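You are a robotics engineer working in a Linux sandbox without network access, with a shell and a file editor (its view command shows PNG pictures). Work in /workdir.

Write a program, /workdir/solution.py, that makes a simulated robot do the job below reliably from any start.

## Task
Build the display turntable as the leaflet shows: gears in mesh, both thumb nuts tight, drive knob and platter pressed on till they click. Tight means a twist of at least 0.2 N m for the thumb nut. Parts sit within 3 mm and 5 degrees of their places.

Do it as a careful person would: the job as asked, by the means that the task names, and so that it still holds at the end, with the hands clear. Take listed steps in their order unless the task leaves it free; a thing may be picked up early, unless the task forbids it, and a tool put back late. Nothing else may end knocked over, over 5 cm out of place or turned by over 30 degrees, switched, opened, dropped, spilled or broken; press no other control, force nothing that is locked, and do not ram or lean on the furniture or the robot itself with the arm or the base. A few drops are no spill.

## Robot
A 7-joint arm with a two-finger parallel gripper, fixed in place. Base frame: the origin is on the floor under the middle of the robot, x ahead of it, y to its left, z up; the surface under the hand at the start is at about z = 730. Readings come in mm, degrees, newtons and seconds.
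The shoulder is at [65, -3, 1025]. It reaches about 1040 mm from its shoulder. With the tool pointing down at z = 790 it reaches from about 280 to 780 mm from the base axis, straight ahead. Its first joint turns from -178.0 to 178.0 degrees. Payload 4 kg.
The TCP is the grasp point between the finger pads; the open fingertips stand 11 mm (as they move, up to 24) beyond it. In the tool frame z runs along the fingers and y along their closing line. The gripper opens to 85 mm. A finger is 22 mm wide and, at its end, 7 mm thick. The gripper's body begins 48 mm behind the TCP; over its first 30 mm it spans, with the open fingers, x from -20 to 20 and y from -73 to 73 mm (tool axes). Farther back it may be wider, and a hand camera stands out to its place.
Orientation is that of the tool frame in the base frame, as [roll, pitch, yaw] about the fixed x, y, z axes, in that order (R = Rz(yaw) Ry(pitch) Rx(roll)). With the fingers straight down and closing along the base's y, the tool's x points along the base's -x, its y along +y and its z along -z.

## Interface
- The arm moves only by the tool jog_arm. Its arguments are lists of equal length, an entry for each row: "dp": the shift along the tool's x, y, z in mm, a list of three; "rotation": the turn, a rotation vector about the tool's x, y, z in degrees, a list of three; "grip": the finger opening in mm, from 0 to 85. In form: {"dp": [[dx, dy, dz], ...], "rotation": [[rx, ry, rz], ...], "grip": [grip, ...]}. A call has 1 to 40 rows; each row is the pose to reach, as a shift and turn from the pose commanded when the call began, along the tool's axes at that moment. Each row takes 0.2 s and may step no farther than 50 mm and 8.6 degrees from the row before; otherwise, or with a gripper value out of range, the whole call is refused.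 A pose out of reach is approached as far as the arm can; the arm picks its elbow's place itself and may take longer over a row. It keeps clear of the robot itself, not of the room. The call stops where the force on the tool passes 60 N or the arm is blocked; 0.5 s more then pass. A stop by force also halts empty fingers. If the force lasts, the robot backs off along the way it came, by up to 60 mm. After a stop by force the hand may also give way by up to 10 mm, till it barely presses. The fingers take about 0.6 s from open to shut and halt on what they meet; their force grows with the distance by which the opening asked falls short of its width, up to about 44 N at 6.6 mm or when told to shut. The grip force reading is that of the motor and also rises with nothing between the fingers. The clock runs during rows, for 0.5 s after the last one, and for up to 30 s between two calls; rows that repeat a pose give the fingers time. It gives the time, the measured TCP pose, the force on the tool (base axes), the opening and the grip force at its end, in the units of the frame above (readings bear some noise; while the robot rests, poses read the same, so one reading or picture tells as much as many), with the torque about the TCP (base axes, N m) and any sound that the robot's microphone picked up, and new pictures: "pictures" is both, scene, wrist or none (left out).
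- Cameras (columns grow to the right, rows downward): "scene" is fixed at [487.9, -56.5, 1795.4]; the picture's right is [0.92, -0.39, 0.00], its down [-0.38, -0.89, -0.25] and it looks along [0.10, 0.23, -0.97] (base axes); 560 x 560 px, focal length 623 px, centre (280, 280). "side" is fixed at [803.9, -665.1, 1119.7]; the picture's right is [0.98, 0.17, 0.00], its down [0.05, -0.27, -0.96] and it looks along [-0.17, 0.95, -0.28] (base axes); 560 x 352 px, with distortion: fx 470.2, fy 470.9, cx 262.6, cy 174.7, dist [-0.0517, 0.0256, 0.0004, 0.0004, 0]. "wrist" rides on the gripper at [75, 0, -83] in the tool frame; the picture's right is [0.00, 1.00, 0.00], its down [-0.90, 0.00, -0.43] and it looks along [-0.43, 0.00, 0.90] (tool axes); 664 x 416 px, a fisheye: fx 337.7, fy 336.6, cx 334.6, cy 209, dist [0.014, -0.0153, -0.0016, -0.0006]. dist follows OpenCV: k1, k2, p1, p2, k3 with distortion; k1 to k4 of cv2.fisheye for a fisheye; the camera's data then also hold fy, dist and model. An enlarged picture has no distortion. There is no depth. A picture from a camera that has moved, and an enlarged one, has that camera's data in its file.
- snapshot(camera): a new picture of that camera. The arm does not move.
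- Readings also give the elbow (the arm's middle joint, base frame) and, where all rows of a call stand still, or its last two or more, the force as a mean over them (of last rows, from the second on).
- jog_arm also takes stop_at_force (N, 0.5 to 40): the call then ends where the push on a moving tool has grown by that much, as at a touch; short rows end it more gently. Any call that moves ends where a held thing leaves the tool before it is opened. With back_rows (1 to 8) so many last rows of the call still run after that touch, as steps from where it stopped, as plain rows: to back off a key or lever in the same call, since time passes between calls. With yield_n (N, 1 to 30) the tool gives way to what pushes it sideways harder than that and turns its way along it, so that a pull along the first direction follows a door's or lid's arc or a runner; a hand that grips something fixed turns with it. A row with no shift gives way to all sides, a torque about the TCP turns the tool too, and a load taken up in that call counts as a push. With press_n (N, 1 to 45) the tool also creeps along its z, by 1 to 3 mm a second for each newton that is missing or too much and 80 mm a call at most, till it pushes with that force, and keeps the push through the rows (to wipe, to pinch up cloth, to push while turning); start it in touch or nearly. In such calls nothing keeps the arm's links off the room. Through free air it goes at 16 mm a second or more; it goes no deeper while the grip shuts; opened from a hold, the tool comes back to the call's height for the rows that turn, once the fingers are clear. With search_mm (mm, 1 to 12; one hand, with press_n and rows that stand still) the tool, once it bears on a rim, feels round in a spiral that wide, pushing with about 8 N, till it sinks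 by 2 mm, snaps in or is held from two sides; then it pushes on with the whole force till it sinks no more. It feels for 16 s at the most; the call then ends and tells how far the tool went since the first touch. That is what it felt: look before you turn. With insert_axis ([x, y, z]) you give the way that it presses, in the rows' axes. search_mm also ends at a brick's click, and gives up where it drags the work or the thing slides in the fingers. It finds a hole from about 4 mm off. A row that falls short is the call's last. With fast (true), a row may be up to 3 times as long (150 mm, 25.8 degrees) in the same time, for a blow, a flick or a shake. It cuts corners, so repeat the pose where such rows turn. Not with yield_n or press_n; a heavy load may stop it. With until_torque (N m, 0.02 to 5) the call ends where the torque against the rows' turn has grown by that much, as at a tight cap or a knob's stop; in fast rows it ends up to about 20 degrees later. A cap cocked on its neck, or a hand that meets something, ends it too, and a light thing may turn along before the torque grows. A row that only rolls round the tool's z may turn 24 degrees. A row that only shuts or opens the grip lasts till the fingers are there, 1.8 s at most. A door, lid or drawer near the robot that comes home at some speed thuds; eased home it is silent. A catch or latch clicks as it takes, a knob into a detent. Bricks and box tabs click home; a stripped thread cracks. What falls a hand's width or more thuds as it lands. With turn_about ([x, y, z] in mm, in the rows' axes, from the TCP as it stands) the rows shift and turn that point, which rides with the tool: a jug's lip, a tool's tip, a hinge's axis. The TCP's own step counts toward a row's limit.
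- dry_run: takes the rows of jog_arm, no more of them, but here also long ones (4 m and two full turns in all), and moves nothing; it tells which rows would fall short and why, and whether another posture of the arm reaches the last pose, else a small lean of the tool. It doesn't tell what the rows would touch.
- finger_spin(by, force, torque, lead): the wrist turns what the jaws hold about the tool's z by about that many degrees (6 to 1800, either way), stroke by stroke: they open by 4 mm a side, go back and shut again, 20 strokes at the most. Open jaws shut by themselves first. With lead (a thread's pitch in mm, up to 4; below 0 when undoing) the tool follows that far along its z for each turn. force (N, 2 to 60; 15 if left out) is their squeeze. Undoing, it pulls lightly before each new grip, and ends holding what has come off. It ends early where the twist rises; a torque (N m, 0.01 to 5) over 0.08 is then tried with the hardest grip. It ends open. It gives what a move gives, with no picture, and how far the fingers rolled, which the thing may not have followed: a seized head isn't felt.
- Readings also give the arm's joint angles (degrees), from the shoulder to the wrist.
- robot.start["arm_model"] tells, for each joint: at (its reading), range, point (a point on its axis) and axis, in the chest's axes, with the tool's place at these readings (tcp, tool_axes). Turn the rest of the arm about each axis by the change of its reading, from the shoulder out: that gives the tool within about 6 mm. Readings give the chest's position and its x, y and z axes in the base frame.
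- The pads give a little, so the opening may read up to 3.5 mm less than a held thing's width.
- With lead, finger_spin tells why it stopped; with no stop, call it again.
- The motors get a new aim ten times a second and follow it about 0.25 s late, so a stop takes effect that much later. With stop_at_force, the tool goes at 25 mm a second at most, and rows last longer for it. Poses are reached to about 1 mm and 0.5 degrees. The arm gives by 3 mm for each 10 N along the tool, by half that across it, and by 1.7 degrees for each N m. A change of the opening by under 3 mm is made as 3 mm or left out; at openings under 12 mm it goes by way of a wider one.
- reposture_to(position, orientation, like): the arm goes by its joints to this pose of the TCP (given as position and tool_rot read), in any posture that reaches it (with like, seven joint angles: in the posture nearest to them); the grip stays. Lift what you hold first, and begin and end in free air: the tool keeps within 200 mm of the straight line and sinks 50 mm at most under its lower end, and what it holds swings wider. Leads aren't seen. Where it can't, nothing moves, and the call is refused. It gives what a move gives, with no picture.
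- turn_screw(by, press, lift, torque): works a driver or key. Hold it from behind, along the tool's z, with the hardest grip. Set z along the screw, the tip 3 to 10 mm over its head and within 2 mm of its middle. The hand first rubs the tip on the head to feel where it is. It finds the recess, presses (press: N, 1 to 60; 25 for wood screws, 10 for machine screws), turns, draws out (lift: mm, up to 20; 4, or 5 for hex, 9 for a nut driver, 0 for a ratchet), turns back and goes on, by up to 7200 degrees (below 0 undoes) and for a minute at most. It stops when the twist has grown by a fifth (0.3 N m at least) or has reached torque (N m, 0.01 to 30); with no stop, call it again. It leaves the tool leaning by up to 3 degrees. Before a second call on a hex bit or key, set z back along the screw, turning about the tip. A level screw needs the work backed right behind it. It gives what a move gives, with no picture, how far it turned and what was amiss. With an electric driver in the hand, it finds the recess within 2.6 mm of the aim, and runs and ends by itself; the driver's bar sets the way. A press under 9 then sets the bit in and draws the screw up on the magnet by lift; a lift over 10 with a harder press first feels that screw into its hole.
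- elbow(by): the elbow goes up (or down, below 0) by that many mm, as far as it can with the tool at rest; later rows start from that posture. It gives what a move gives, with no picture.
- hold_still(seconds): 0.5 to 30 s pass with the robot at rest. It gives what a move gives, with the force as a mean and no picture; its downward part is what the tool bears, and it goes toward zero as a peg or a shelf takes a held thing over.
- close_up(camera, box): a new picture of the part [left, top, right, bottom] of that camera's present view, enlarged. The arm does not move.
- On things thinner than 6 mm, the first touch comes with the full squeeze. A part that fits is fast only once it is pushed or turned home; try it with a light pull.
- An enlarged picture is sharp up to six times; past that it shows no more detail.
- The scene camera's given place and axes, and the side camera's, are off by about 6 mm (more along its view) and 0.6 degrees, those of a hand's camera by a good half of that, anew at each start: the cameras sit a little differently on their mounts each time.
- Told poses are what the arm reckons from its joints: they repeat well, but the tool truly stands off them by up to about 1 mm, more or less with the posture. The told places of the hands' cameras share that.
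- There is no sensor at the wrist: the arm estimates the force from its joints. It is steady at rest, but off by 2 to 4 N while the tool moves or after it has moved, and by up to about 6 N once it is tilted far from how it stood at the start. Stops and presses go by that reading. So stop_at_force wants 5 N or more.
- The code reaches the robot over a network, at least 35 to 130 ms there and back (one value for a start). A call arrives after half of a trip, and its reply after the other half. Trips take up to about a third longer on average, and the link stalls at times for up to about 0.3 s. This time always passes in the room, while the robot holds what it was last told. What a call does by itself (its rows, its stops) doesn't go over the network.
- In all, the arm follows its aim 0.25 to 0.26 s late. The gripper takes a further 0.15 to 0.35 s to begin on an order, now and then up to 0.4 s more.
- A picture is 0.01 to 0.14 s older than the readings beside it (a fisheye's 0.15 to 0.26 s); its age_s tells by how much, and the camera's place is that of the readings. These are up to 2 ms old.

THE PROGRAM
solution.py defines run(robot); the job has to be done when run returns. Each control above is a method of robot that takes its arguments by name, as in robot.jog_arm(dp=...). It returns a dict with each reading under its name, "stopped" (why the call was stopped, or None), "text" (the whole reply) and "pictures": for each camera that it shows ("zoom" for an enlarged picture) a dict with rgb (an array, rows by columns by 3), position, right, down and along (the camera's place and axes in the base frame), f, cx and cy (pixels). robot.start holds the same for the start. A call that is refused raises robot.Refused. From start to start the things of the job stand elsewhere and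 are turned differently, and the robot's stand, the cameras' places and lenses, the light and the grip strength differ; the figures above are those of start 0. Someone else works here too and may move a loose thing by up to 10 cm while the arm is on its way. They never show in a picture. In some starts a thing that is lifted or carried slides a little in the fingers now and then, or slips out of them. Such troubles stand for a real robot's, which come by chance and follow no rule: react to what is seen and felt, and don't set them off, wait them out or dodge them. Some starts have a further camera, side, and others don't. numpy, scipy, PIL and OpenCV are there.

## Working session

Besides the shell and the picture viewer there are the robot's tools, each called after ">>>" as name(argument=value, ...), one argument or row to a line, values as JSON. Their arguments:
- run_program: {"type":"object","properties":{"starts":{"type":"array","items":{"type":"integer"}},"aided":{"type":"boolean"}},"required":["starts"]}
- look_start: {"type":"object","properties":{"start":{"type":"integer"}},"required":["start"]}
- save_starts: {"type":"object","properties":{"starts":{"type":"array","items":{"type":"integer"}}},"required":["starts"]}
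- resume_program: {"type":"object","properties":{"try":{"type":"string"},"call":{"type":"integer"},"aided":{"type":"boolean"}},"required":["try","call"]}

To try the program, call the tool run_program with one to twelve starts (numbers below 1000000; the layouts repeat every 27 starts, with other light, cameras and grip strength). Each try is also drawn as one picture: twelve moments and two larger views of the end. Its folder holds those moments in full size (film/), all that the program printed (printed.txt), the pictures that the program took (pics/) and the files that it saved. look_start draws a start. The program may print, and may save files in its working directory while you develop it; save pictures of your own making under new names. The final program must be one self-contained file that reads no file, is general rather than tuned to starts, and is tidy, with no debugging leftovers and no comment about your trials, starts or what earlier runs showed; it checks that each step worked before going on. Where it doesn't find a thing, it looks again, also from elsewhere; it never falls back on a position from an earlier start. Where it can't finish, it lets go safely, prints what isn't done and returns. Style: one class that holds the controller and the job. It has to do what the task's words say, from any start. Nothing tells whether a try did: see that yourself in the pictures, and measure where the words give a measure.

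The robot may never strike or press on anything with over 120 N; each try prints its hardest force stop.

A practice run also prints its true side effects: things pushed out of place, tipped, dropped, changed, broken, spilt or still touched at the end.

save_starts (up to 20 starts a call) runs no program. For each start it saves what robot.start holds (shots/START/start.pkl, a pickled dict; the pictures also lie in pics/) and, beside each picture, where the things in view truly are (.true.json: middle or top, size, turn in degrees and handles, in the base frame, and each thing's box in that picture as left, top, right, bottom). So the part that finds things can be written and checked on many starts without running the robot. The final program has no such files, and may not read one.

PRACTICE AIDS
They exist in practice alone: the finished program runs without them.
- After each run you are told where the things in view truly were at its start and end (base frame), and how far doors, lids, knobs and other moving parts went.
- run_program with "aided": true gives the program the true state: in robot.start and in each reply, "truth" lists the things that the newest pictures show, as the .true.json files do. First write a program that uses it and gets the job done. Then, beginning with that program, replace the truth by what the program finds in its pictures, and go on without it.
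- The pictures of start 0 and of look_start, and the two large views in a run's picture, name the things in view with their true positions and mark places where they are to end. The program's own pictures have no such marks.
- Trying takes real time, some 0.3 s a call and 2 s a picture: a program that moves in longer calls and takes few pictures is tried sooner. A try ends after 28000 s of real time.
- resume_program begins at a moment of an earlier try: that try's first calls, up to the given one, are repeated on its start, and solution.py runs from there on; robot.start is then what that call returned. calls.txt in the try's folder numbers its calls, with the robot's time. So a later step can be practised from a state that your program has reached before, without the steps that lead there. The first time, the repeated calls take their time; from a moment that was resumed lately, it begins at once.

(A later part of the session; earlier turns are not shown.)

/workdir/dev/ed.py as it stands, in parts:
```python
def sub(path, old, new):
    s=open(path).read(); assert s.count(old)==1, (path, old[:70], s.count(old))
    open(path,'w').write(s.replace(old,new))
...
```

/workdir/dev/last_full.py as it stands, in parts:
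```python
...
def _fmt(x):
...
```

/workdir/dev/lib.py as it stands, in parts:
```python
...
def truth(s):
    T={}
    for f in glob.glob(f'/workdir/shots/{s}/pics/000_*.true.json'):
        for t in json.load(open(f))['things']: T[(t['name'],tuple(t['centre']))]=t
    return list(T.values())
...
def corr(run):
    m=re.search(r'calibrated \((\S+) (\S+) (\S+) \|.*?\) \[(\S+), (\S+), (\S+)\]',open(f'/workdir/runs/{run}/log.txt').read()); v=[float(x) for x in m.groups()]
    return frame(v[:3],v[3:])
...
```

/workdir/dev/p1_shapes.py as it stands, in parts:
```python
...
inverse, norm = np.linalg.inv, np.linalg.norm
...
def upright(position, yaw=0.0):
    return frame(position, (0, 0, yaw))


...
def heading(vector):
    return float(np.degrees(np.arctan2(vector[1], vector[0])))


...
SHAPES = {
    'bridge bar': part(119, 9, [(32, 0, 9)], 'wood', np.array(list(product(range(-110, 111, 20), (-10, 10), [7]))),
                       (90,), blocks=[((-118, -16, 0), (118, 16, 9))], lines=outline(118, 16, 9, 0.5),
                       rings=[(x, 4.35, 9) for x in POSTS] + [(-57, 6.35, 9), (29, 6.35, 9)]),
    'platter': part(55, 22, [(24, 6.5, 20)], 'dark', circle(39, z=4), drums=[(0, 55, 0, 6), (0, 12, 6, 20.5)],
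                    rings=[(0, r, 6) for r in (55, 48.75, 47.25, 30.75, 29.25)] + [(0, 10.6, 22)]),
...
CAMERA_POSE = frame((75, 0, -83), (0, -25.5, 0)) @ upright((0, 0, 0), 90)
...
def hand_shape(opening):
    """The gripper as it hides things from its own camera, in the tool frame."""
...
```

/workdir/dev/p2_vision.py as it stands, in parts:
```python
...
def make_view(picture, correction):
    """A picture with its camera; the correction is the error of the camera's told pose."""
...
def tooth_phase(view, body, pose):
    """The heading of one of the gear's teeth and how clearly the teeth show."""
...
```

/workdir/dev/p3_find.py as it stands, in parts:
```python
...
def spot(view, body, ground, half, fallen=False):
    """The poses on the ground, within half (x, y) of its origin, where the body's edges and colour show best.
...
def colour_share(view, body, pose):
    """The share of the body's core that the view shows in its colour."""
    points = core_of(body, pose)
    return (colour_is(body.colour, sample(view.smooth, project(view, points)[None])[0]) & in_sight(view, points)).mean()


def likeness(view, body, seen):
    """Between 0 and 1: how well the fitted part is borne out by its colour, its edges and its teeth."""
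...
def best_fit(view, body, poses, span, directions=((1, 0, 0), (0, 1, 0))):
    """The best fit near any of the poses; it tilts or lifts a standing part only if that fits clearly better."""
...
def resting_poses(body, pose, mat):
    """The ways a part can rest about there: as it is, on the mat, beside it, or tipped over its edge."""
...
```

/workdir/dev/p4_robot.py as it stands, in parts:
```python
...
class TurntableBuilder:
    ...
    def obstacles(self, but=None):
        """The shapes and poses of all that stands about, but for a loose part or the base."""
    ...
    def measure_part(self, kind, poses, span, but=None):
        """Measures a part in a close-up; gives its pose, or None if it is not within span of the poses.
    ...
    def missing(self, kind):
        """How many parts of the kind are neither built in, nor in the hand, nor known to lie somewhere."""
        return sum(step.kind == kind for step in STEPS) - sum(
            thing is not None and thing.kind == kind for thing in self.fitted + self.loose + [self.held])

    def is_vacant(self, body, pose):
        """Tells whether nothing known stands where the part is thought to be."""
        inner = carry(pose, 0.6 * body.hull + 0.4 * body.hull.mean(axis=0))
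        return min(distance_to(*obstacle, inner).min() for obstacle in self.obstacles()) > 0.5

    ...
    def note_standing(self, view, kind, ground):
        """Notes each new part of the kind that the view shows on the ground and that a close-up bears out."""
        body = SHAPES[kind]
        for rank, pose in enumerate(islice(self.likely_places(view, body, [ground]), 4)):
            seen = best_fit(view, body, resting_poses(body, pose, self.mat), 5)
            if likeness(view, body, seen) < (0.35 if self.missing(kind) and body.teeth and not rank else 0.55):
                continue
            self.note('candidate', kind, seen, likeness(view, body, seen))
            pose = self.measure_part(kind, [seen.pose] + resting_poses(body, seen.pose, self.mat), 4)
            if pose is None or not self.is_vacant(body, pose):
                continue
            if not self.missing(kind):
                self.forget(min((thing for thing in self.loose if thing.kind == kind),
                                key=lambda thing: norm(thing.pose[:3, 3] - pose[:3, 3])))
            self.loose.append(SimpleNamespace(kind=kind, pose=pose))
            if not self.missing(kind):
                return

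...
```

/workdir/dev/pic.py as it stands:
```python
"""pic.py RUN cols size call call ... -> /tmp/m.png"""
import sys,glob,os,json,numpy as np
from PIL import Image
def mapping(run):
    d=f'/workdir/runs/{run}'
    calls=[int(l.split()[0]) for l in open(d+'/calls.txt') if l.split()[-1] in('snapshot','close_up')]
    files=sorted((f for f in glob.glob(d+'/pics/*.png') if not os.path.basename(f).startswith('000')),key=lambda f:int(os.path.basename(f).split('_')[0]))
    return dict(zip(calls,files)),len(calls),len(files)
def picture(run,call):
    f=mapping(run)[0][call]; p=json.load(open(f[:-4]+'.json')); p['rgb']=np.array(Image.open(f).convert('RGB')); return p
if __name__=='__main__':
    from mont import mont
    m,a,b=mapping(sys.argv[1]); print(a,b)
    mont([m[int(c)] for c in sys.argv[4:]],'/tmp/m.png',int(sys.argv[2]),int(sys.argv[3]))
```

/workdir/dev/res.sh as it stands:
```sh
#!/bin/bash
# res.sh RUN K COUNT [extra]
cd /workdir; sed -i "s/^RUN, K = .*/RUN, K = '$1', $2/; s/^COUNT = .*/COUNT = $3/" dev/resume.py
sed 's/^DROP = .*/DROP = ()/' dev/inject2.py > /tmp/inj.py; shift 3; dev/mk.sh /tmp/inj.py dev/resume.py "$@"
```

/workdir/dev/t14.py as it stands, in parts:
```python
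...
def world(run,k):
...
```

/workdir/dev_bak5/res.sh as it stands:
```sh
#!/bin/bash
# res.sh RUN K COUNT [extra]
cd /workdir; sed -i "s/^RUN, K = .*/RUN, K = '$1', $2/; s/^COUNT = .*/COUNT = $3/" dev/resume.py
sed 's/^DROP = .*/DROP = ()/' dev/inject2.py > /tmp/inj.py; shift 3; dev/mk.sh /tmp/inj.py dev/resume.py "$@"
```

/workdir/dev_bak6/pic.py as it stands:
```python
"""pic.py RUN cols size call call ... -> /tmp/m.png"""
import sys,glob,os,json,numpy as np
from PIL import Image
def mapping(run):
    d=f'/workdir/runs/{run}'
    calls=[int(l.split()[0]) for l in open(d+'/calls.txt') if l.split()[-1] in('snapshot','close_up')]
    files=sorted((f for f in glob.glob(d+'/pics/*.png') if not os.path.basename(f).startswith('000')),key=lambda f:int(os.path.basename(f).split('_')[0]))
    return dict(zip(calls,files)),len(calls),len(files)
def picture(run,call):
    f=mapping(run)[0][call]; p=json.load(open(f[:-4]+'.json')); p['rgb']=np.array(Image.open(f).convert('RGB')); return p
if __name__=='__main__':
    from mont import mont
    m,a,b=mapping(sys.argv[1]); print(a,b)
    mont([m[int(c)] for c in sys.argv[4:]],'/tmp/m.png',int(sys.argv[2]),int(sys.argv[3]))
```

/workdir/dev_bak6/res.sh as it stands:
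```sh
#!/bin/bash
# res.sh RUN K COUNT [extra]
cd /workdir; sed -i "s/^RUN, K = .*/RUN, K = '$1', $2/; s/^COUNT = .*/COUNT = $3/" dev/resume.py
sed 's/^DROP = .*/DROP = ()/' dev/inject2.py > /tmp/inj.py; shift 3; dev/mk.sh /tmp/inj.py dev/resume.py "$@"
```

View /tmp/m.png

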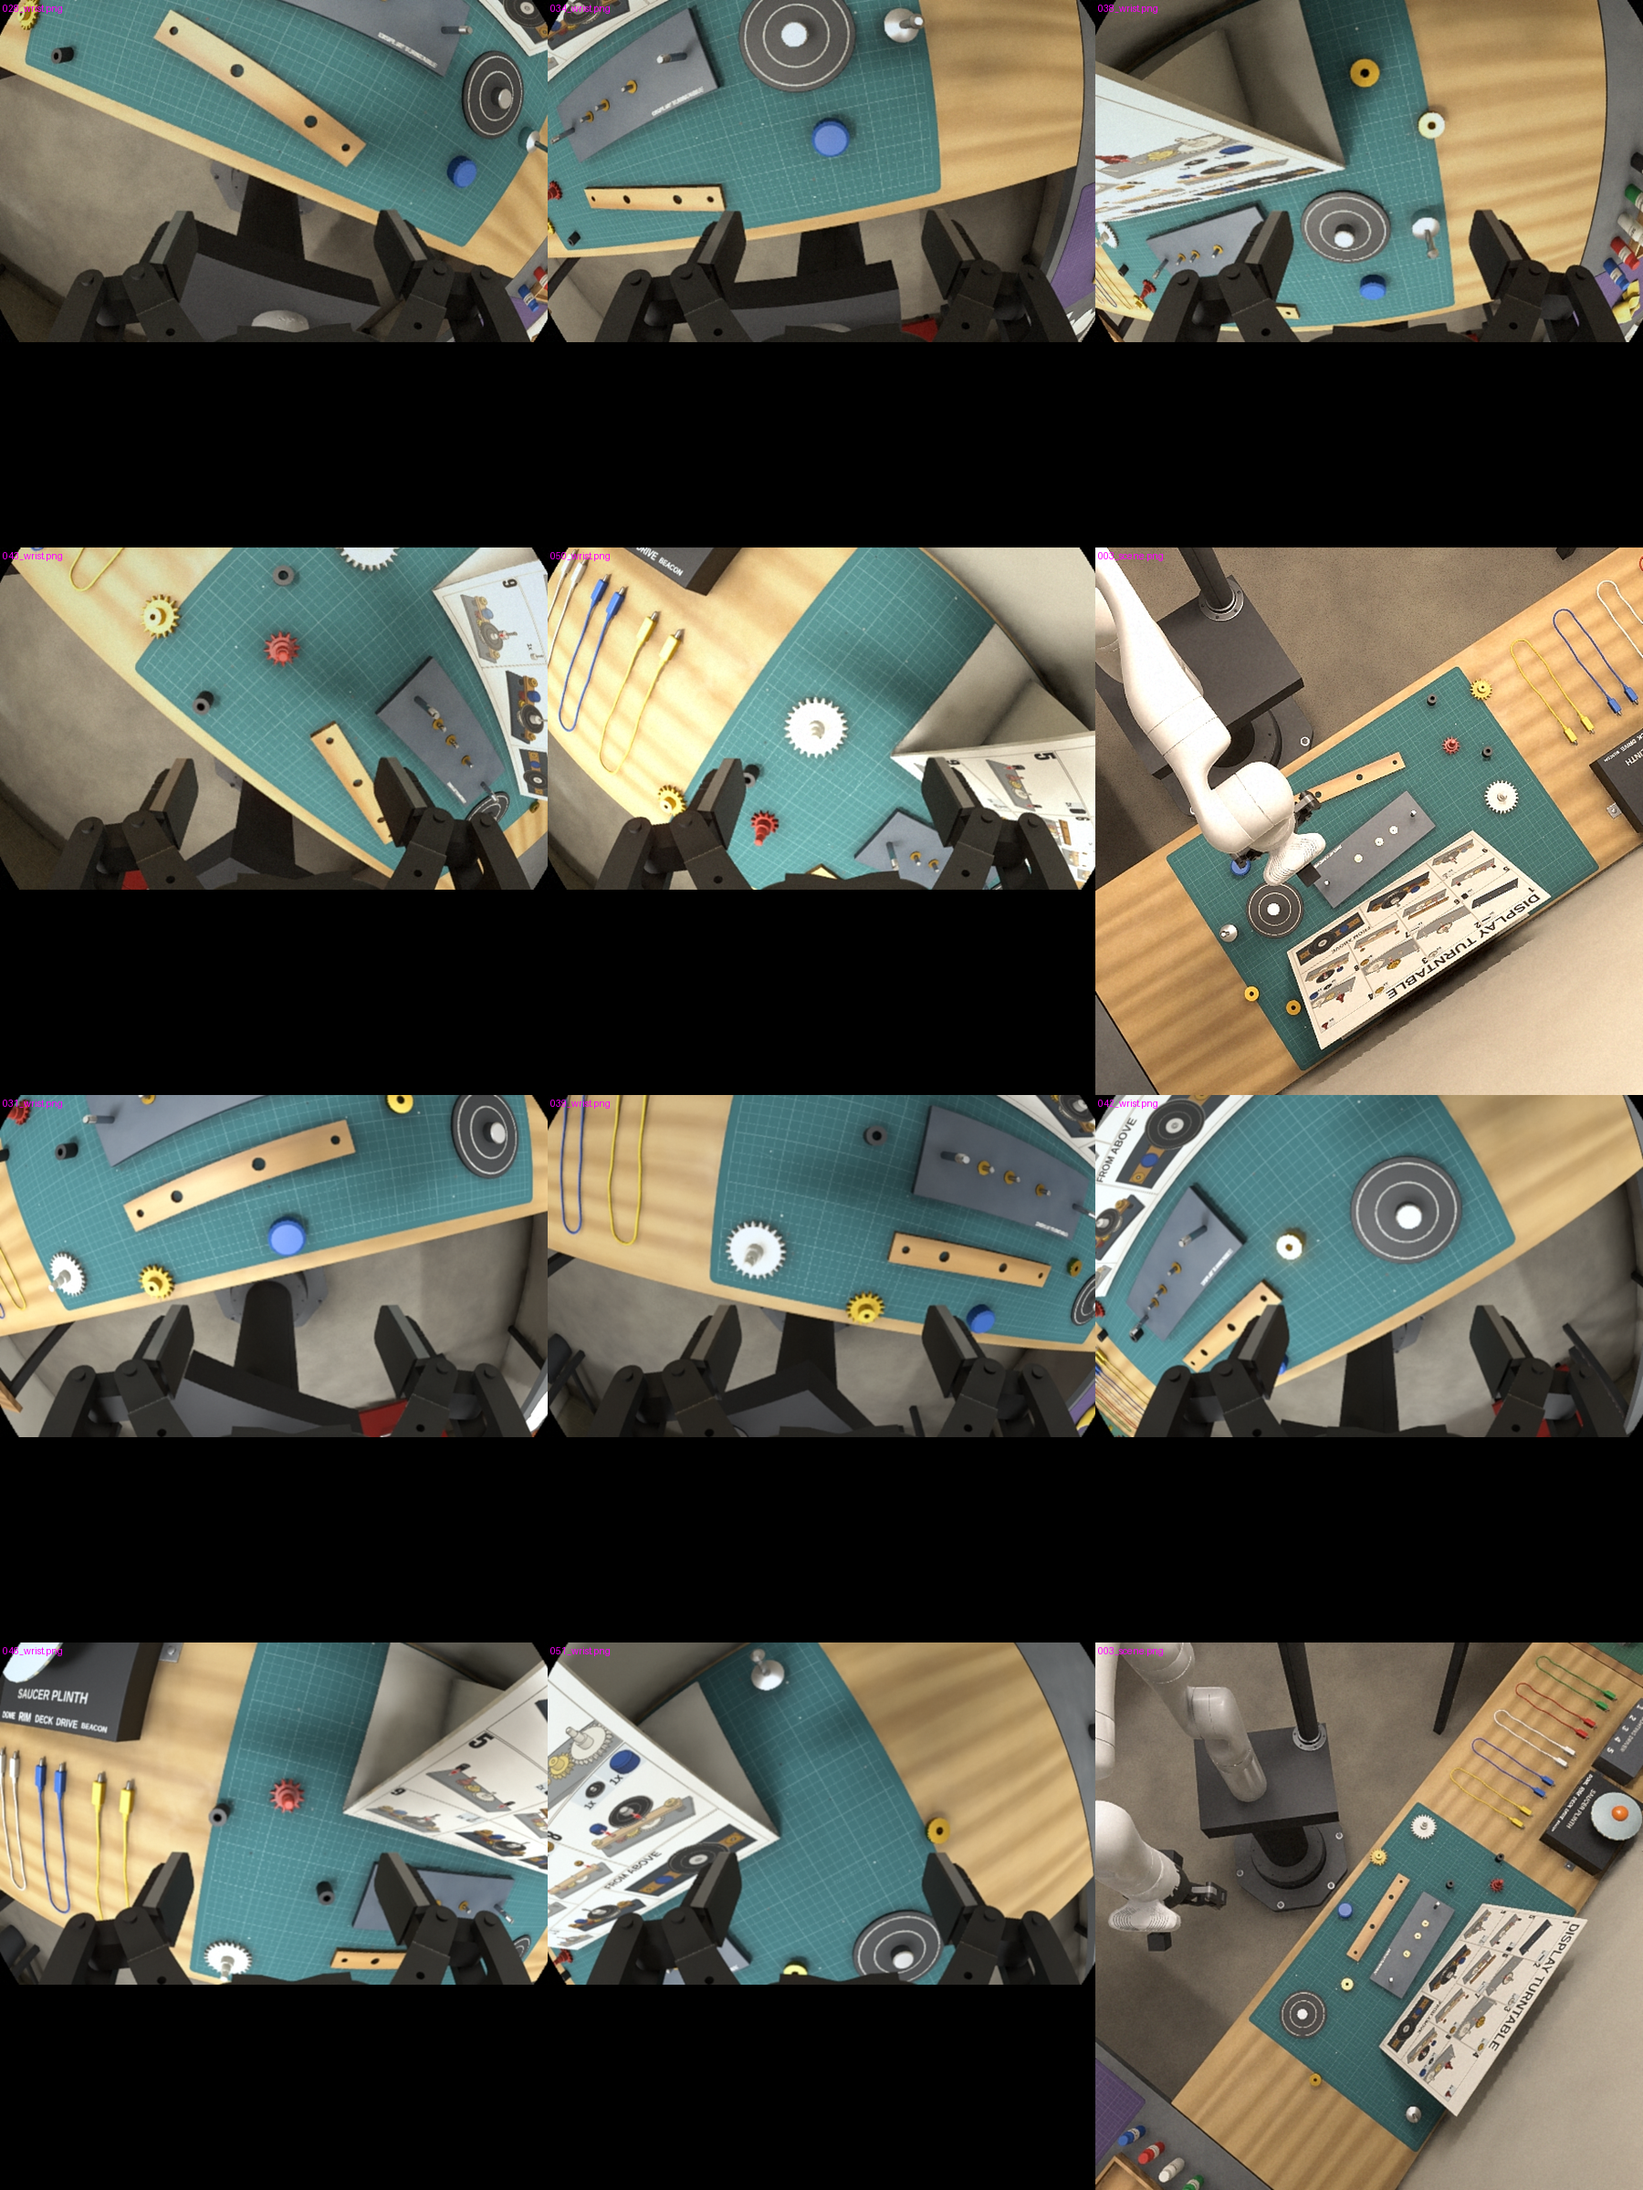

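```bash
cd /workdir; tail -n +41 runs/039_start1084/log.txt; tail -n +41 runs/039_start1112/log.txt; cat > dev/t21.py <<'E'
from t14 import *
from pic import picture
import lib
for run,calls in (('039_start1084',(34,40)),('039_start1112',(24,31,36))):
    b=world(run,0)
    for c in calls:
        v=make_view(picture(run,c),lib.corr(run)); 
        tool=v.told@inverse(CAMERA_POSE)
        v.screens=b.obstacles()+[(hand_shape(85),tool)]
        T=[t for t in lib.truth(int(run[9:])) if t['name']=='white gear'][0]['centre']
        body=SHAPES['white gear']
        g=upright((T[0],T[1],b.mat[2,3]),heading(b.mat[:3,0])),(150,150)
        print(run,c,T)
        for m,p in spot(v,body,*g)[:4]:
            s=best_fit(v,body,resting_poses(body,p,b.mat),5)
            print('  ',round(float(m),2),p[:3,3].round(1),round(colour_share(v,body,p),2),b.is_vacant(body,p),_fmt(s),likeness(v,body,s),tooth_phase(v,body,s.pose))
E
cd dev; python3 t21.py
```

```text
[36] candidate spacer <(342.89 401.45 732.03 | yaw -89.72 tip 0.00 0.00) sup 1.00 n 120> 1.00
[37] part spacer <(343.01 401.27 732.19 | yaw -89.72 tip 0.00 0.00) sup 1.00 n 120> 1.00 1.00
[37] candidate spacer <(488.79 430.95 729.09 | yaw -89.69 tip -2.63 -1.61) sup 1.00 n 66> 1.00
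[38] part spacer <(487.45 430.14 732.17 | yaw -89.69 tip 0.00 0.00) sup 0.99 n 115> 1.00 0.99
  #39 jog_arm dp=9 grip=85.00 -> [601.0, 407.9, 907.2] F[-2.3, -3.1, -2.8] Tz-0.09 w85.3 q[36, 50, -2, 56, 2, 64, 0] t72.2 
[37] candidate spacer <(343.09 593.57 729.87 | yaw -44.68 tip 0.00 0.00) sup 0.91 n 120> 0.91
[38] part spacer <(343.46 593.24 730.30 | yaw -44.68 tip 0.00 0.00) sup 0.99 n 120> 1.00 0.99
  #39 jog_arm dp=19 grip=85.00 -> [766.7, 189.0, 896.7] F[-0.3, 1.2, -1.4] Tz-0.04 w85.1 q[16, 51, 4, 57, -4, 52, 2] t80.8 
[40] candidate model mount <(895.75 285.06 732.02 | yaw -44.68 tip 0.00 0.00) sup 0.68 n 186> 0.68
[41] part model mount <(895.58 284.99 732.17 | yaw -44.68 tip 0.00 0.00) sup 0.90 n 186> 1.00 0.90
[41] candidate thumb nut <(793.72 80.98 731.37 | yaw -44.68 tip 6.19 -6.13) sup 0.92 n 118> 0.92
[42] part thumb nut <(793.51 80.92 731.47 | yaw -44.68 tip 6.19 -6.13) sup 0.93 n 118> 1.00 0.93
039_start1084 34 [572.0, 405.0, 754.0]Traceback (most recent call last):
  File "/workdir/dev/t21.py", line 16, in <module>
    print('  ',round(float(m),2),p[:3,3].round(1),round(colour_share(v,body,p),2),b.is_vacant(body,p),_fmt(s),likeness(v,body,s),tooth_phase(v,body,s.pose))
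                                                                                                      ^^^^
NameError: name '_fmt' is not defined
```

```bash
cd /workdir/dev; sed -i 's/^from t14 import \*/from t14 import *\nfrom t14 import _fmt/' t21.py; python3 t21.py
```

```text
039_start1084 34 [572.0, 405.0, 754.0]
   0.27 [618.6 289.2 732.2] 0.25 False <(620.02 290.91 732.88 | yaw -89.67 tip -3.30 -1.75) sup 0.52 n 64> 0.0 (np.float64(-94.98345716883594), 0.01614441990246227)
   0.26 [627.6 284.3 732.2] 0.0 False <(627.59 284.27 732.15 | yaw -89.72 tip 0.00 0.00) sup 0.00 n 0> 0.0 (np.float64(-93.4726352036214), 0.1318273044932851)
   0.26 [575.  404.  732.2] 0.33 True <(574.50 404.51 732.15 | yaw -89.72 tip 0.00 0.00) sup 0.00 n 0> 0.0 (np.float64(-83.33168855778494), 0.5889971494388547)
   0.23 [672.6 281.5 732.2] 0.29 False <(671.10 277.49 732.15 | yaw -89.72 tip 0.00 0.00) sup 0.00 n 0> 0.0 (np.float64(-83.71896559410894), 0.11016643837184609)
039_start1084 40 [572.0, 405.0, 754.0]
   0.36 [574.  405.  732.2] 1.0 True <(572.87 405.86 733.81 | yaw -89.66 tip 6.85 1.09) sup 0.56 n 205> 0.8786060088794234 (np.float64(-83.44923488196389), 0.6005572283916185)
   0.21 [619.5 293.2 732.2] 0.54 False <(620.40 298.44 732.15 | yaw -89.72 tip 0.00 0.00) sup 0.35 n 54> 0.19527612218928161 (np.float64(-92.251856755769), 0.01935019626335568)
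   0.2 [618.6 283.2 732.2] 0.42 False <(620.15 286.73 732.15 | yaw -89.72 tip 0.00 0.00) sup 0.56 n 27> 0.3275628255242565 (np.float64(-93.89348759923072), 0.0497850477464787)
   0.19 [633.5 299.3 732.2] 0.42 False <(638.59 297.91 732.18 | yaw -89.72 tip 0.00 0.00) sup 0.29 n 119> 0.16153838167782084 (np.float64(-83.74866622525293), 0.018681238820677997)
039_start1112 24 [234.0, 423.0, 754.0]
   0.44 [233.3 420.9 731.9] 1.0 True <(235.57 420.03 735.43 | yaw -44.68 tip 1.77 -1.62) sup 0.71 n 193> 0.8791978239396203 (np.float64(-47.288770568518), 0.5242755441468743)
   0.28 [245.4 414.6 731.9] 0.62 True <(244.44 415.38 731.90 | yaw -44.68 tip 0.00 0.00) sup 0.51 n 195> 0.2622129070621481 (np.float64(-49.377444243354994), 0.008366753215994257)
   0.16 [ 98.6 348.7 731.9] 0.0 True <(98.65 348.70 731.91 | yaw -44.68 tip 0.00 0.00) sup 0.00 n 0> 0.0 (0.0, 0.0)
   0.16 [226.1 439.2 731.9] 0.67 True <(227.44 443.04 732.65 | yaw -44.63 tip 3.45 -4.72) sup 0.38 n 194> 0.20525794344937792 (np.float64(-50.9035792948566), 0.014536293964841837)
039_start1112 31 [234.0, 423.0, 754.0]
   0.49 [234.7 422.3 731.9] 1.0 True <(238.91 425.29 731.88 | yaw -44.68 tip 0.00 0.00) sup 0.48 n 198> 0.3112017741634715 (np.float64(-39.582735099085994), 0.06877753173922906)
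   0.17 [128.8 396.2 731.9] 0.38 True <(132.12 396.11 731.35 | yaw -44.68 tip -2.47 -2.50) sup 0.28 n 25> 0.0 (np.float64(-42.98307460618355), 0.025215763335367226)
   0.17 [182.1 343.5 731.9] 1.0 True <(183.15 345.37 731.37 | yaw -44.68 tip -2.47 -2.50) sup 0.07 n 193> 0.05546463103243179 (np.float64(-48.09298906748647), 0.019195200980618318)
   0.16 [170.9 330.7 731.9] 1.0 True <(170.61 331.31 731.29 | yaw -44.68 tip -2.47 -2.50) sup 0.09 n 187> 0.05794623481971549 (np.float64(-47.42292863481848), 0.015165486156613889)
039_start1112 36 [234.0, 423.0, 754.0]
   0.48 [234.7 422.3 731.9] 1.0 True <(237.07 423.66 734.98 | yaw -44.66 tip 1.62 2.77) sup 0.74 n 194> 0.7513365886879866 (np.float64(-46.599808241039156), 0.3827798876570588)
   0.29 [243.9 430.1 731.9] 0.67 True <(246.27 430.71 733.21 | yaw -44.72 tip -3.09 0.48) sup 0.52 n 194> 0.26299412879470296 (np.float64(-45.7105521598854), 0.005262170031816404)
   0.15 [202.9 424.2 731.9] 0.5 True <(206.20 421.15 730.81 | yaw -44.67 tip -0.50 -1.41) sup 0.44 n 145> 0.2268383070592655 (np.float64(-44.20592105249002), 0.006148651886851701)
   0.15 [211.4 415.8 731.9] 0.62 True <(206.23 421.22 730.90 | yaw -44.67 tip -0.42 -1.22) sup 0.44 n 146> 0.22519072471813192 (np.float64(-44.40223964538749), 0.006012642526351104)
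```

```bash
cd /workdir; grep -h "part white gear" runs/03[269]_*/log.txt runs/02[5-9]_*/log.txt | awk '{print $(NF-4), $(NF-1), $NF}' | sort -k3,3n | awk '{printf "%s/%s/%s  ", $1,$2,$3} END {print NR}' | fold -w 200 | head -20
```

```text
0.16/1.00/0.09  0.18/1.00/0.09  0.21/0.83/0.11  0.24/1.00/0.12  0.45/1.00/0.35  0.47/0.92/0.46  0.83/1.00/0.91  0.84/1.00/0.91  0.89/1.00/0.95  0.86/1.00/0.98  0.89/1.00/0.98  0.81/1.00/0.99  0.82/1.0
0/0.99  0.79/1.00/1.00  0.80/1.00/1.00  0.81/1.00/1.00  0.81/1.00/1.00  0.81/1.00/1.00  0.81/1.00/1.00  0.82/1.00/1.00  0.82/1.00/1.00  0.82/1.00/1.00  0.83/1.00/1.00  0.83/1.00/1.00  0.83/1.00/1.00  
0.83/1.00/1.00  0.83/1.00/1.00  0.83/1.00/1.00  0.83/1.00/1.00  0.84/1.00/1.00  0.84/1.00/1.00  0.84/1.00/1.00  0.85/1.00/1.00  0.85/1.00/1.00  0.85/1.00/1.00  0.85/1.00/1.00  0.85/1.00/1.00  0.85/1.0
0/1.00  0.85/1.00/1.00  0.85/1.00/1.00  0.85/1.00/1.00  0.85/1.00/1.00  0.86/1.00/1.00  0.86/1.00/1.00  0.86/1.00/1.00  0.86/1.00/1.00  0.86/1.00/1.00  0.86/1.00/1.00  0.86/1.00/1.00  0.86/1.00/1.00  
0.87/1.00/1.00  0.87/1.00/1.00  0.87/1.00/1.00  0.87/1.00/1.00  0.87/1.00/1.00  0.87/1.00/1.00  0.87/1.00/1.00  0.87/1.00/1.00  0.87/1.00/1.00  0.88/1.00/1.00  0.88/1.00/1.00  0.88/1.00/1.00  0.88/1.0
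0/1.00  0.88/1.00/1.00  0.88/1.00/1.00  0.88/1.00/1.00  0.88/1.00/1.00  0.89/1.00/1.00  0.89/1.00/1.00  0.89/1.00/1.00  0.89/1.00/1.00  0.89/1.00/1.00  0.89/1.00/1.00  0.90/1.00/1.00  0.90/1.00/1.00  
0.90/1.00/1.00  0.91/1.00/1.00  0.92/1.00/1.00  0.92/1.00/1.00  0.92/1.00/1.00  0.93/1.00/1.00  0.94/1.00/1.00  0.95/1.00/1.00  0.95/1.00/1.00  84
```

```bash
cd /workdir/dev; cat ed.py; python3 - <<'E'
from ed import *
sub(p4,"""            if likeness(view, body, seen) < (0.35 if self.missing(kind) and body.teeth and not rank else 0.55):
                continue
            self.note('candidate', kind, seen, likeness(view, body, seen))
            pose = self.measure_part(kind, [seen.pose] + resting_poses(body, seen.pose, self.mat), 4)
""","""            if likeness(view, body, seen) > 0.55:
                pose = seen.pose
            elif rank or not body.teeth or not self.missing(kind):
                continue
            self.note('candidate', kind, seen, likeness(view, body, seen))
            pose = self.measure_part(kind, [pose] + resting_poses(body, pose, self.mat), 4)
""")
E
cd ..; grep -n "" runs/036_start28/log.txt | sed -n 60,110p | cut -c1-220
```

```text
def sub(path, old, new):
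    s=open(path).read(); assert s.count(old)==1, (path, old[:70], s.count(old))
    open(path,'w').write(s.replace(old,new))
def between(path, start, end, new):
    s=open(path).read(); assert s.count(start)==1, (start, s.count(start)); a=s.index(start); b=s.index(end,a+1)
    open(path,'w').write(s[:a]+new+s[b:])
p1,p2,p3,p4=['/workdir/dev/'+f for f in ('p1_shapes.py','p2_vision.py','p3_find.py','p4_robot.py')]
60:  #52 jog_arm dp=9 grip=85.00 -> [476.5, 408.8, 820.6] F[-1.4, 2.6, 1.5] Tz0.34 w85.2 q[41, 50, -7, 73, 6, 58, -5] t91.4 
61:[53] part white gear <(511.80 440.40 753.38 | yaw 133.42 tip 0.00 0.00) sup 0.21 n 200> 0.83 0.11
62:  #54 jog_arm dp=12 grip=85.00 -> [516.4, 409.2, 857.8] F[-1.3, -0.4, 1.4] Tz0.26 w85.2 q[32, 52, -22, 63, 18, 68, 50] t94.6 
63:[55] part white gear <(507.28 442.34 753.31 | yaw 133.42 tip 0.00 0.00) sup 0.16 n 201> 1.00 0.09
64:  #56 jog_arm dp=10 grip=85.00 -> [358.4, 534.5, 913.0] F[-0.9, 0.6, 1.9] Tz0.23 w85.2 q[56, 48, -12, 58, 9, 74, -5] t97.4 
65:[57] candidate white gear <(368.44 546.19 735.15 | yaw -45.00 tip -0.80 0.05) sup 0.76 n 201> 1.00
66:[58] part white gear <(368.29 544.84 732.17 | yaw -45.00 tip 0.00 0.00) sup 0.85 n 201> 1.00 1.00
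67:[58] plan white gear (368.29 544.84 732.17 | yaw -44.81 tip 0.00 0.00) (368.29 544.84 766.26 | yaw 60.48 tip -0.00 -0.00) 0.00 42.32 34
68:  #59 jog_arm dp=5 grip=34.00 -> [368.9, 544.3, 846.2] F[-0.1, 0.6, 0.9] Tz0.03 w33.5 q[56, 54, -11, 59, 10, 68, -6] t100.3 
69:[60] part white gear <(368.07 545.01 732.39 | yaw -44.81 tip 0.00 0.00) sup 0.85 n 199> 1.00 1.00
70:  #62 jog_arm dp=3 grip=34.00 -> [367.8, 545.3, 797.8] F[-0.1, -0.4, 0.0] Tz0.09 w33.5 q[56, 57, -11, 62, 10, 62, -6] t103.7 
71:  #63 jog_arm dp=10 grip=34.00 stop_at_force=9 -> [367.4, 545.5, 765.9] F[-0.7, 1.2, 1.6] Tz0.25 w33.5 q[56, 60, -10, 63, 11, 59, -6] t106.2 
72:  #64 jog_arm dp=3 grip=0.00 -> [367.4, 545.5, 766.0] F[-0.8, 0.3, 1.2] Tz0.13 w17.6 q[56, 60, -10, 63, 11, 59, -6] t107.8 
73:  #65 jog_arm dp=8 grip=0.00 -> [367.6, 545.7, 846.1] F[-1.1, 0.4, 1.3] Tz0.12 w17.6 q[56, 54, -11, 59, 10, 68, -5] t109.9 
74:[66] held white gear <(367.34 545.53 812.36 | yaw -44.80 tip 0.05 0.09) sup 0.77 n 144> (-0.16 -0.14 33.74 | yaw 105.60 tip 0.10 -0.00) (-0.05 -0.00 33.61 | yaw 105.60 tip 0.10 -0.00)
75:  #67 jog_arm dp=14 grip=0.00 -> [469.3, 402.3, 843.9] F[-0.2, 1.4, 0.8] Tz0.21 w17.6 q[40, 47, -8, 74, 7, 60, -5] t113.5 
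76:[68] held white gear <(468.77 402.35 810.20 | yaw -61.90 tip 0.07 -0.07) sup 0.82 n 143> (-0.29 -0.34 33.70 | yaw 105.60 tip 0.10 -0.00) (-0.16 -0.14 33.74 | yaw 105.60 tip 0.10 -0.00)
77:[69] base <(528.87 418.25 732.31 | yaw 133.41 tip 0.00 0.00) sup 0.98 n 249>
78:  #70 jog_arm dp=3 grip=0.00 -> [509.4, 439.7, 835.7] F[-1.8, 0.4, 0.1] Tz0.25 w0.0 q[41, 55, -8, 59, 7, 67, -4] t115.2 ['stopped in row 3: the held thing left the tool; the commanded pose is ']
79:[70] TROUBLE the white gear has slipped out of the fingers
80:  #71 jog_arm dp=3 grip=85.00 -> [509.5, 439.6, 835.7] F[-1.8, 0.4, 0.2] Tz0.23 w84.8 q[41, 55, -8, 59, 7, 67, -4] t117.1 
81:  #72 jog_arm dp=5 grip=85.00 -> [476.2, 408.6, 821.3] F[-0.7, 0.4, -0.3] Tz0.24 w84.8 q[40, 50, -8, 73, 7, 58, -5] t118.7 
82:[73] part white gear <(507.02 437.43 762.22 | yaw 133.41 tip 0.00 0.00) sup 0.47 n 200> 0.92 0.46
83:  #74 jog_arm dp=12 grip=85.00 -> [516.3, 409.3, 858.3] F[-0.5, 1.4, 1.7] Tz0.21 w84.8 q[32, 52, -22, 63, 19, 68, 50] t121.9 
84:[75] part white gear <(506.15 441.51 762.34 | yaw 133.41 tip 0.00 0.00) sup 0.45 n 200> 1.00 0.35
85:  #76 jog_arm dp=12 grip=85.00 -> [498.3, 429.2, 912.2] F[-0.3, 0.8, 0.6] Tz0.06 w84.8 q[40, 48, -10, 58, 7, 74, -4] t125.0 
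86:[78] glance 1 <(519.62 469.09 768.35 | yaw -40.10 tip -37.79 -42.87) sup 0.39 n 113> [534.0, 486.0, 767.0] 94.10 0.53
87:[79] glance 1 <(523.00 482.09 768.35 | yaw 134.99 tip -40.50 -40.49) sup 0.61 n 114> [539.0, 498.0, 768.0] 91.93 0.48
88:[80] glance 1 <(518.21 486.85 769.78 | yaw 134.46 tip -40.85 -40.09) sup 0.60 n 114> [534.0, 502.0, 769.0] 92.47 0.53
89:[81] glance 1 <(544.09 533.58 767.02 | yaw 133.54 tip -41.53 -39.47) sup 0.52 n 113> [528.0, 518.0, 767.0] 89.46 0.42
90:[82] glance 1 <(522.99 482.11 768.77 | yaw -45.10 tip -40.56 -40.42) sup 0.58 n 114> [539.0, 498.0, 768.0] 92.04 0.52
91:  #83 jog_arm dp=14 grip=85.00 -> [552.3, 449.5, 862.7] F[0.5, 0.6, 1.5] Tz0.18 w84.8 q[28, 58, -26, 52, 14, 69, 59] t170.4 
92:[84] glance 2 <(526.96 478.59 754.22 | yaw 135.65 tip 40.04 40.96) sup 0.58 n 226> [542.0, 494.0, 755.0] 88.49 0.40
93:  #85 jog_arm dp=23 grip=85.00 -> [493.3, 507.4, 849.6] F[-0.3, 0.5, 0.6] Tz0.1 w84.8 q[58, 56, 10, 54, 1, 66, -67] t187.0 
94:[86] glance 3 <(515.24 490.04 775.50 | yaw -47.14 tip -40.98 -39.58) sup 0.58 n 227> [531.0, 505.0, 773.0] 96.09 0.60
95:  #87 jog_arm dp=14 grip=85.00 -> [497.0, 468.0, 867.9] F[-1.5, -0.5, 0.3] Tz0.3 w84.8 q[42, 47, -10, 70, 9, 54, -6] t201.0 
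96:[88] glance 4 <(523.67 481.83 763.93 | yaw -46.73 tip -41.30 -38.87) sup 0.57 n 237> [540.0, 497.0, 761.0] 98.14 0.40
97:  #89 jog_arm dp=13 grip=85.00 -> [548.9, 453.7, 863.1] F[-0.9, 1.1, 1.6] Tz0.01 w84.8 q[28, 58, -28, 52, 16, 69, 59] t215.0 
98:[90] glance 2 <(515.97 490.24 758.79 | yaw 135.09 tip 40.45 40.58) sup 0.61 n 228> [532.0, 506.0, 759.0] 89.40 0.42
99:  #91 jog_arm dp=23 grip=85.00 -> [482.6, 516.9, 854.3] F[-1.2, -0.7, 0.9] Tz0.21 w84.8 q[58, 56, 8, 53, 3, 68, -68] t229.6 
100:[92] glance 3 <(514.46 491.17 764.21 | yaw 131.44 tip -42.81 -37.96) sup 0.64 n 227> [531.0, 506.0, 763.0] 93.03 0.47
101:  #93 jog_arm dp=14 grip=85.00 -> [496.3, 469.3, 858.5] F[-1.0, 1.2, 2.0] Tz0.12 w84.8 q[42, 48, -11, 70, 11, 53, -7] t242.3 
102:[94] glance 4 <(515.65 491.12 765.37 | yaw 133.92 tip -41.23 -39.77) sup 0.54 n 228> [531.0, 506.0, 765.0] 91.23 0.47
103:  #95 jog_arm dp=15 grip=85.00 -> [520.4, 415.6, 863.6] F[-0.9, 1.6, 0.6] Tz0.07 w84.8 q[31, 54, -27, 59, 23, 71, 59] t255.8 
104:[97] glance 1 <(526.25 501.39 824.73 | yaw -46.11 tip 41.17 39.60) sup 0.58 n 114> [510.0, 486.0, 823.0] 94.43 0.47
105:[98] glance 1 <(510.56 523.50 798.38 | yaw 133.62 tip 41.48 39.52) sup 0.49 n 113> [495.0, 508.0, 798.0] 90.99 0.50
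106:[99] glance 1 <(526.93 501.47 818.31 | yaw -45.65 tip 40.93 40.01) sup 0.57 n 114> [511.0, 486.0, 817.0] 92.57 0.52
107:[100] glance 1 <(532.54 498.94 795.38 | yaw 136.96 tip 39.61 39.29) sup 0.48 n 153> [517.0, 484.0, 790.0] 103.16 0.42
108:[101] glance 1 <(527.47 531.76 841.76 | yaw -45.26 tip 40.67 40.31) sup 0.44 n 155> [512.0, 516.0, 841.0] 91.97 0.48
109:  #102 jog_arm dp=6 grip=85.00 -> [525.9, 437.7, 917.7] F[-1.9, 0.7, 2.3] Tz0.15 w84.8 q[26, 52, -32, 56, 17, 73, 57] t299.4 
110:[103] glance 2 <(506.82 490.95 814.99 | yaw -44.21 tip -39.85 -41.15) sup 0.57 n 262> [522.0, 507.0, 815.0] 91.28 0.60
```

```bash
cd /workdir; dev/res.sh 036_start28 0 1; cat /tmp/inj.py | head -40
```

```text
_set_on = TurntableBuilder.set_on
_dropped = []
DROP = ()
def _index(step): return [s is step for s in STEPS].index(True)
def set_on(self, step):
    i = _index(step)
    rng = np.random.default_rng(int(abs(self.robot.start['joint angles'][1]) * 10) % 1000 * 20 + i)
    if i in DROP and i not in _dropped:
        _dropped.append(i)
        yaw = self.plan_insertion(step)
        start, goal = self.aloft(self.aim), self.aloft(self.stand_off(step, yaw))
        poses = self.path(self.aim, [start], 15) + self.route(start, goal, self.held.width) + [goal] * 2
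        k = int(rng.integers(1, len(poses)))
        poses = (poses + [goal] * 3)[:k + 3]
        if len(poses) > 30:
            self.jog(poses[:-20]); poses = poses[-20:]
        rows = [inverse(self.aim) @ pose for pose in poses]
        self.read(self.robot.jog_arm(dp=[r[:3, 3].tolist() for r in rows], rotation=[rotation_of(r).tolist() for r in rows],
                                     grip=[0.0] * (len(rows) - 3) + [self.held.width + 16] * 3))
        self.aim = self.tool.copy() if self.reply['stopped'] else poses[-1]
        self.note('dropped', step.kind, self.tool @ self.held.pose, k)
        self.set_grip(self.held.width + 16)
        self.robot.snapshot(camera='wrist'); self.truth_note(step.kind)
        self.set_grip(0)
    _set_on(self, step)
TurntableBuilder.set_on = set_on
def truth_note(self, kind, near=None):
    for t in self.robot.truth or []:
        if t['name'] == kind and (near is None or norm(np.array(t['centre'][:2]) - near[:2]) < 60):
            self.note('   truth', kind, t['centre'], 'tilt', t.get('tilt'), 'on base', np.round(carry(inverse(self.base), t['centre'])))
TurntableBuilder.truth_note = truth_note
_approach = TurntableBuilder.approach
def approach(self, thing, plan):
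    result = _approach(self, thing, plan)
    self.truth_note(thing.kind, thing.pose[:3, 3])
    return result
TurntableBuilder.approach = approach
_carry_out = TurntableBuilder.carry_out
def carry_out(self, step):
```

>>> resume_program(
  try="036_start28",
  call=72,
)

```text
start 28: the program ran to its end; ended at 444 s after 87 calls; force stops 0; side effects: none; picture: runs/040_start28/film.png
truly, at the start (base frame, mm): turntable base middle [529.0, 418.0, 760.0], turned 134.0 degrees; red gear middle [208.0, 521.0, 754.0], turned 60.0 degrees; yellow gear middle [364.0, 698.0, 742.0], turned -113.0 degrees; white gear middle [366.0, 547.0, 754.0], turned 24.0 degrees; bridge bar middle [434.0, 352.0, 736.0], turned -40.0 degrees; spacer middle [304.0, 465.0, 743.0], turned -72.0 degrees; spacer middle [286.0, 564.0, 743.0], turned -30.0 degrees; model mount middle [665.0, 308.0, 765.0], turned 40.0 degrees; thumb nut middle [737.0, 294.0, 738.0], turned 176.0 degrees; thumb nut middle [537.0, 234.0, 738.0], turned 47.0 degrees; drive knob middle [619.0, 78.0, 742.0], turned -156.0 degrees; platter middle [630.0, 205.0, 743.0], turned -47.0 degrees; yellow lead middle [121.0, 694.0, 732.0]; blue lead middle [46.0, 768.0, 732.0]; yellow plug middle [221.0, 766.0, 736.0], turned -45.0 degrees; yellow plug middle [193.0, 794.0, 736.0], turned -45.0 degrees
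truly, at the end (base frame, mm): turntable base middle [529.0, 418.0, 760.0], turned 134.0 degrees; red gear middle [208.0, 521.0, 754.0], turned 60.0 degrees; yellow gear middle [364.0, 698.0, 742.0], turned -113.0 degrees; white gear middle [509.0, 439.0, 768.0], turned 10.0 degrees; bridge bar middle [434.0, 352.0, 736.0], turned -40.0 degrees; spacer middle [304.0, 465.0, 743.0], turned -72.0 degrees; spacer middle [286.0, 564.0, 743.0], turned -30.0 degrees; model mount middle [665.0, 308.0, 765.0], turned 40.0 degrees; thumb nut middle [737.0, 294.0, 738.0], turned 176.0 degrees; thumb nut middle [537.0, 234.0, 738.0], turned 47.0 degrees; drive knob middle [619.0, 78.0, 742.0], turned -156.0 degrees; platter middle [630.0, 205.0, 743.0], turned -47.0 degrees; leaflet middle [632.0, 554.0, 865.0], turned -45.0 degrees
```

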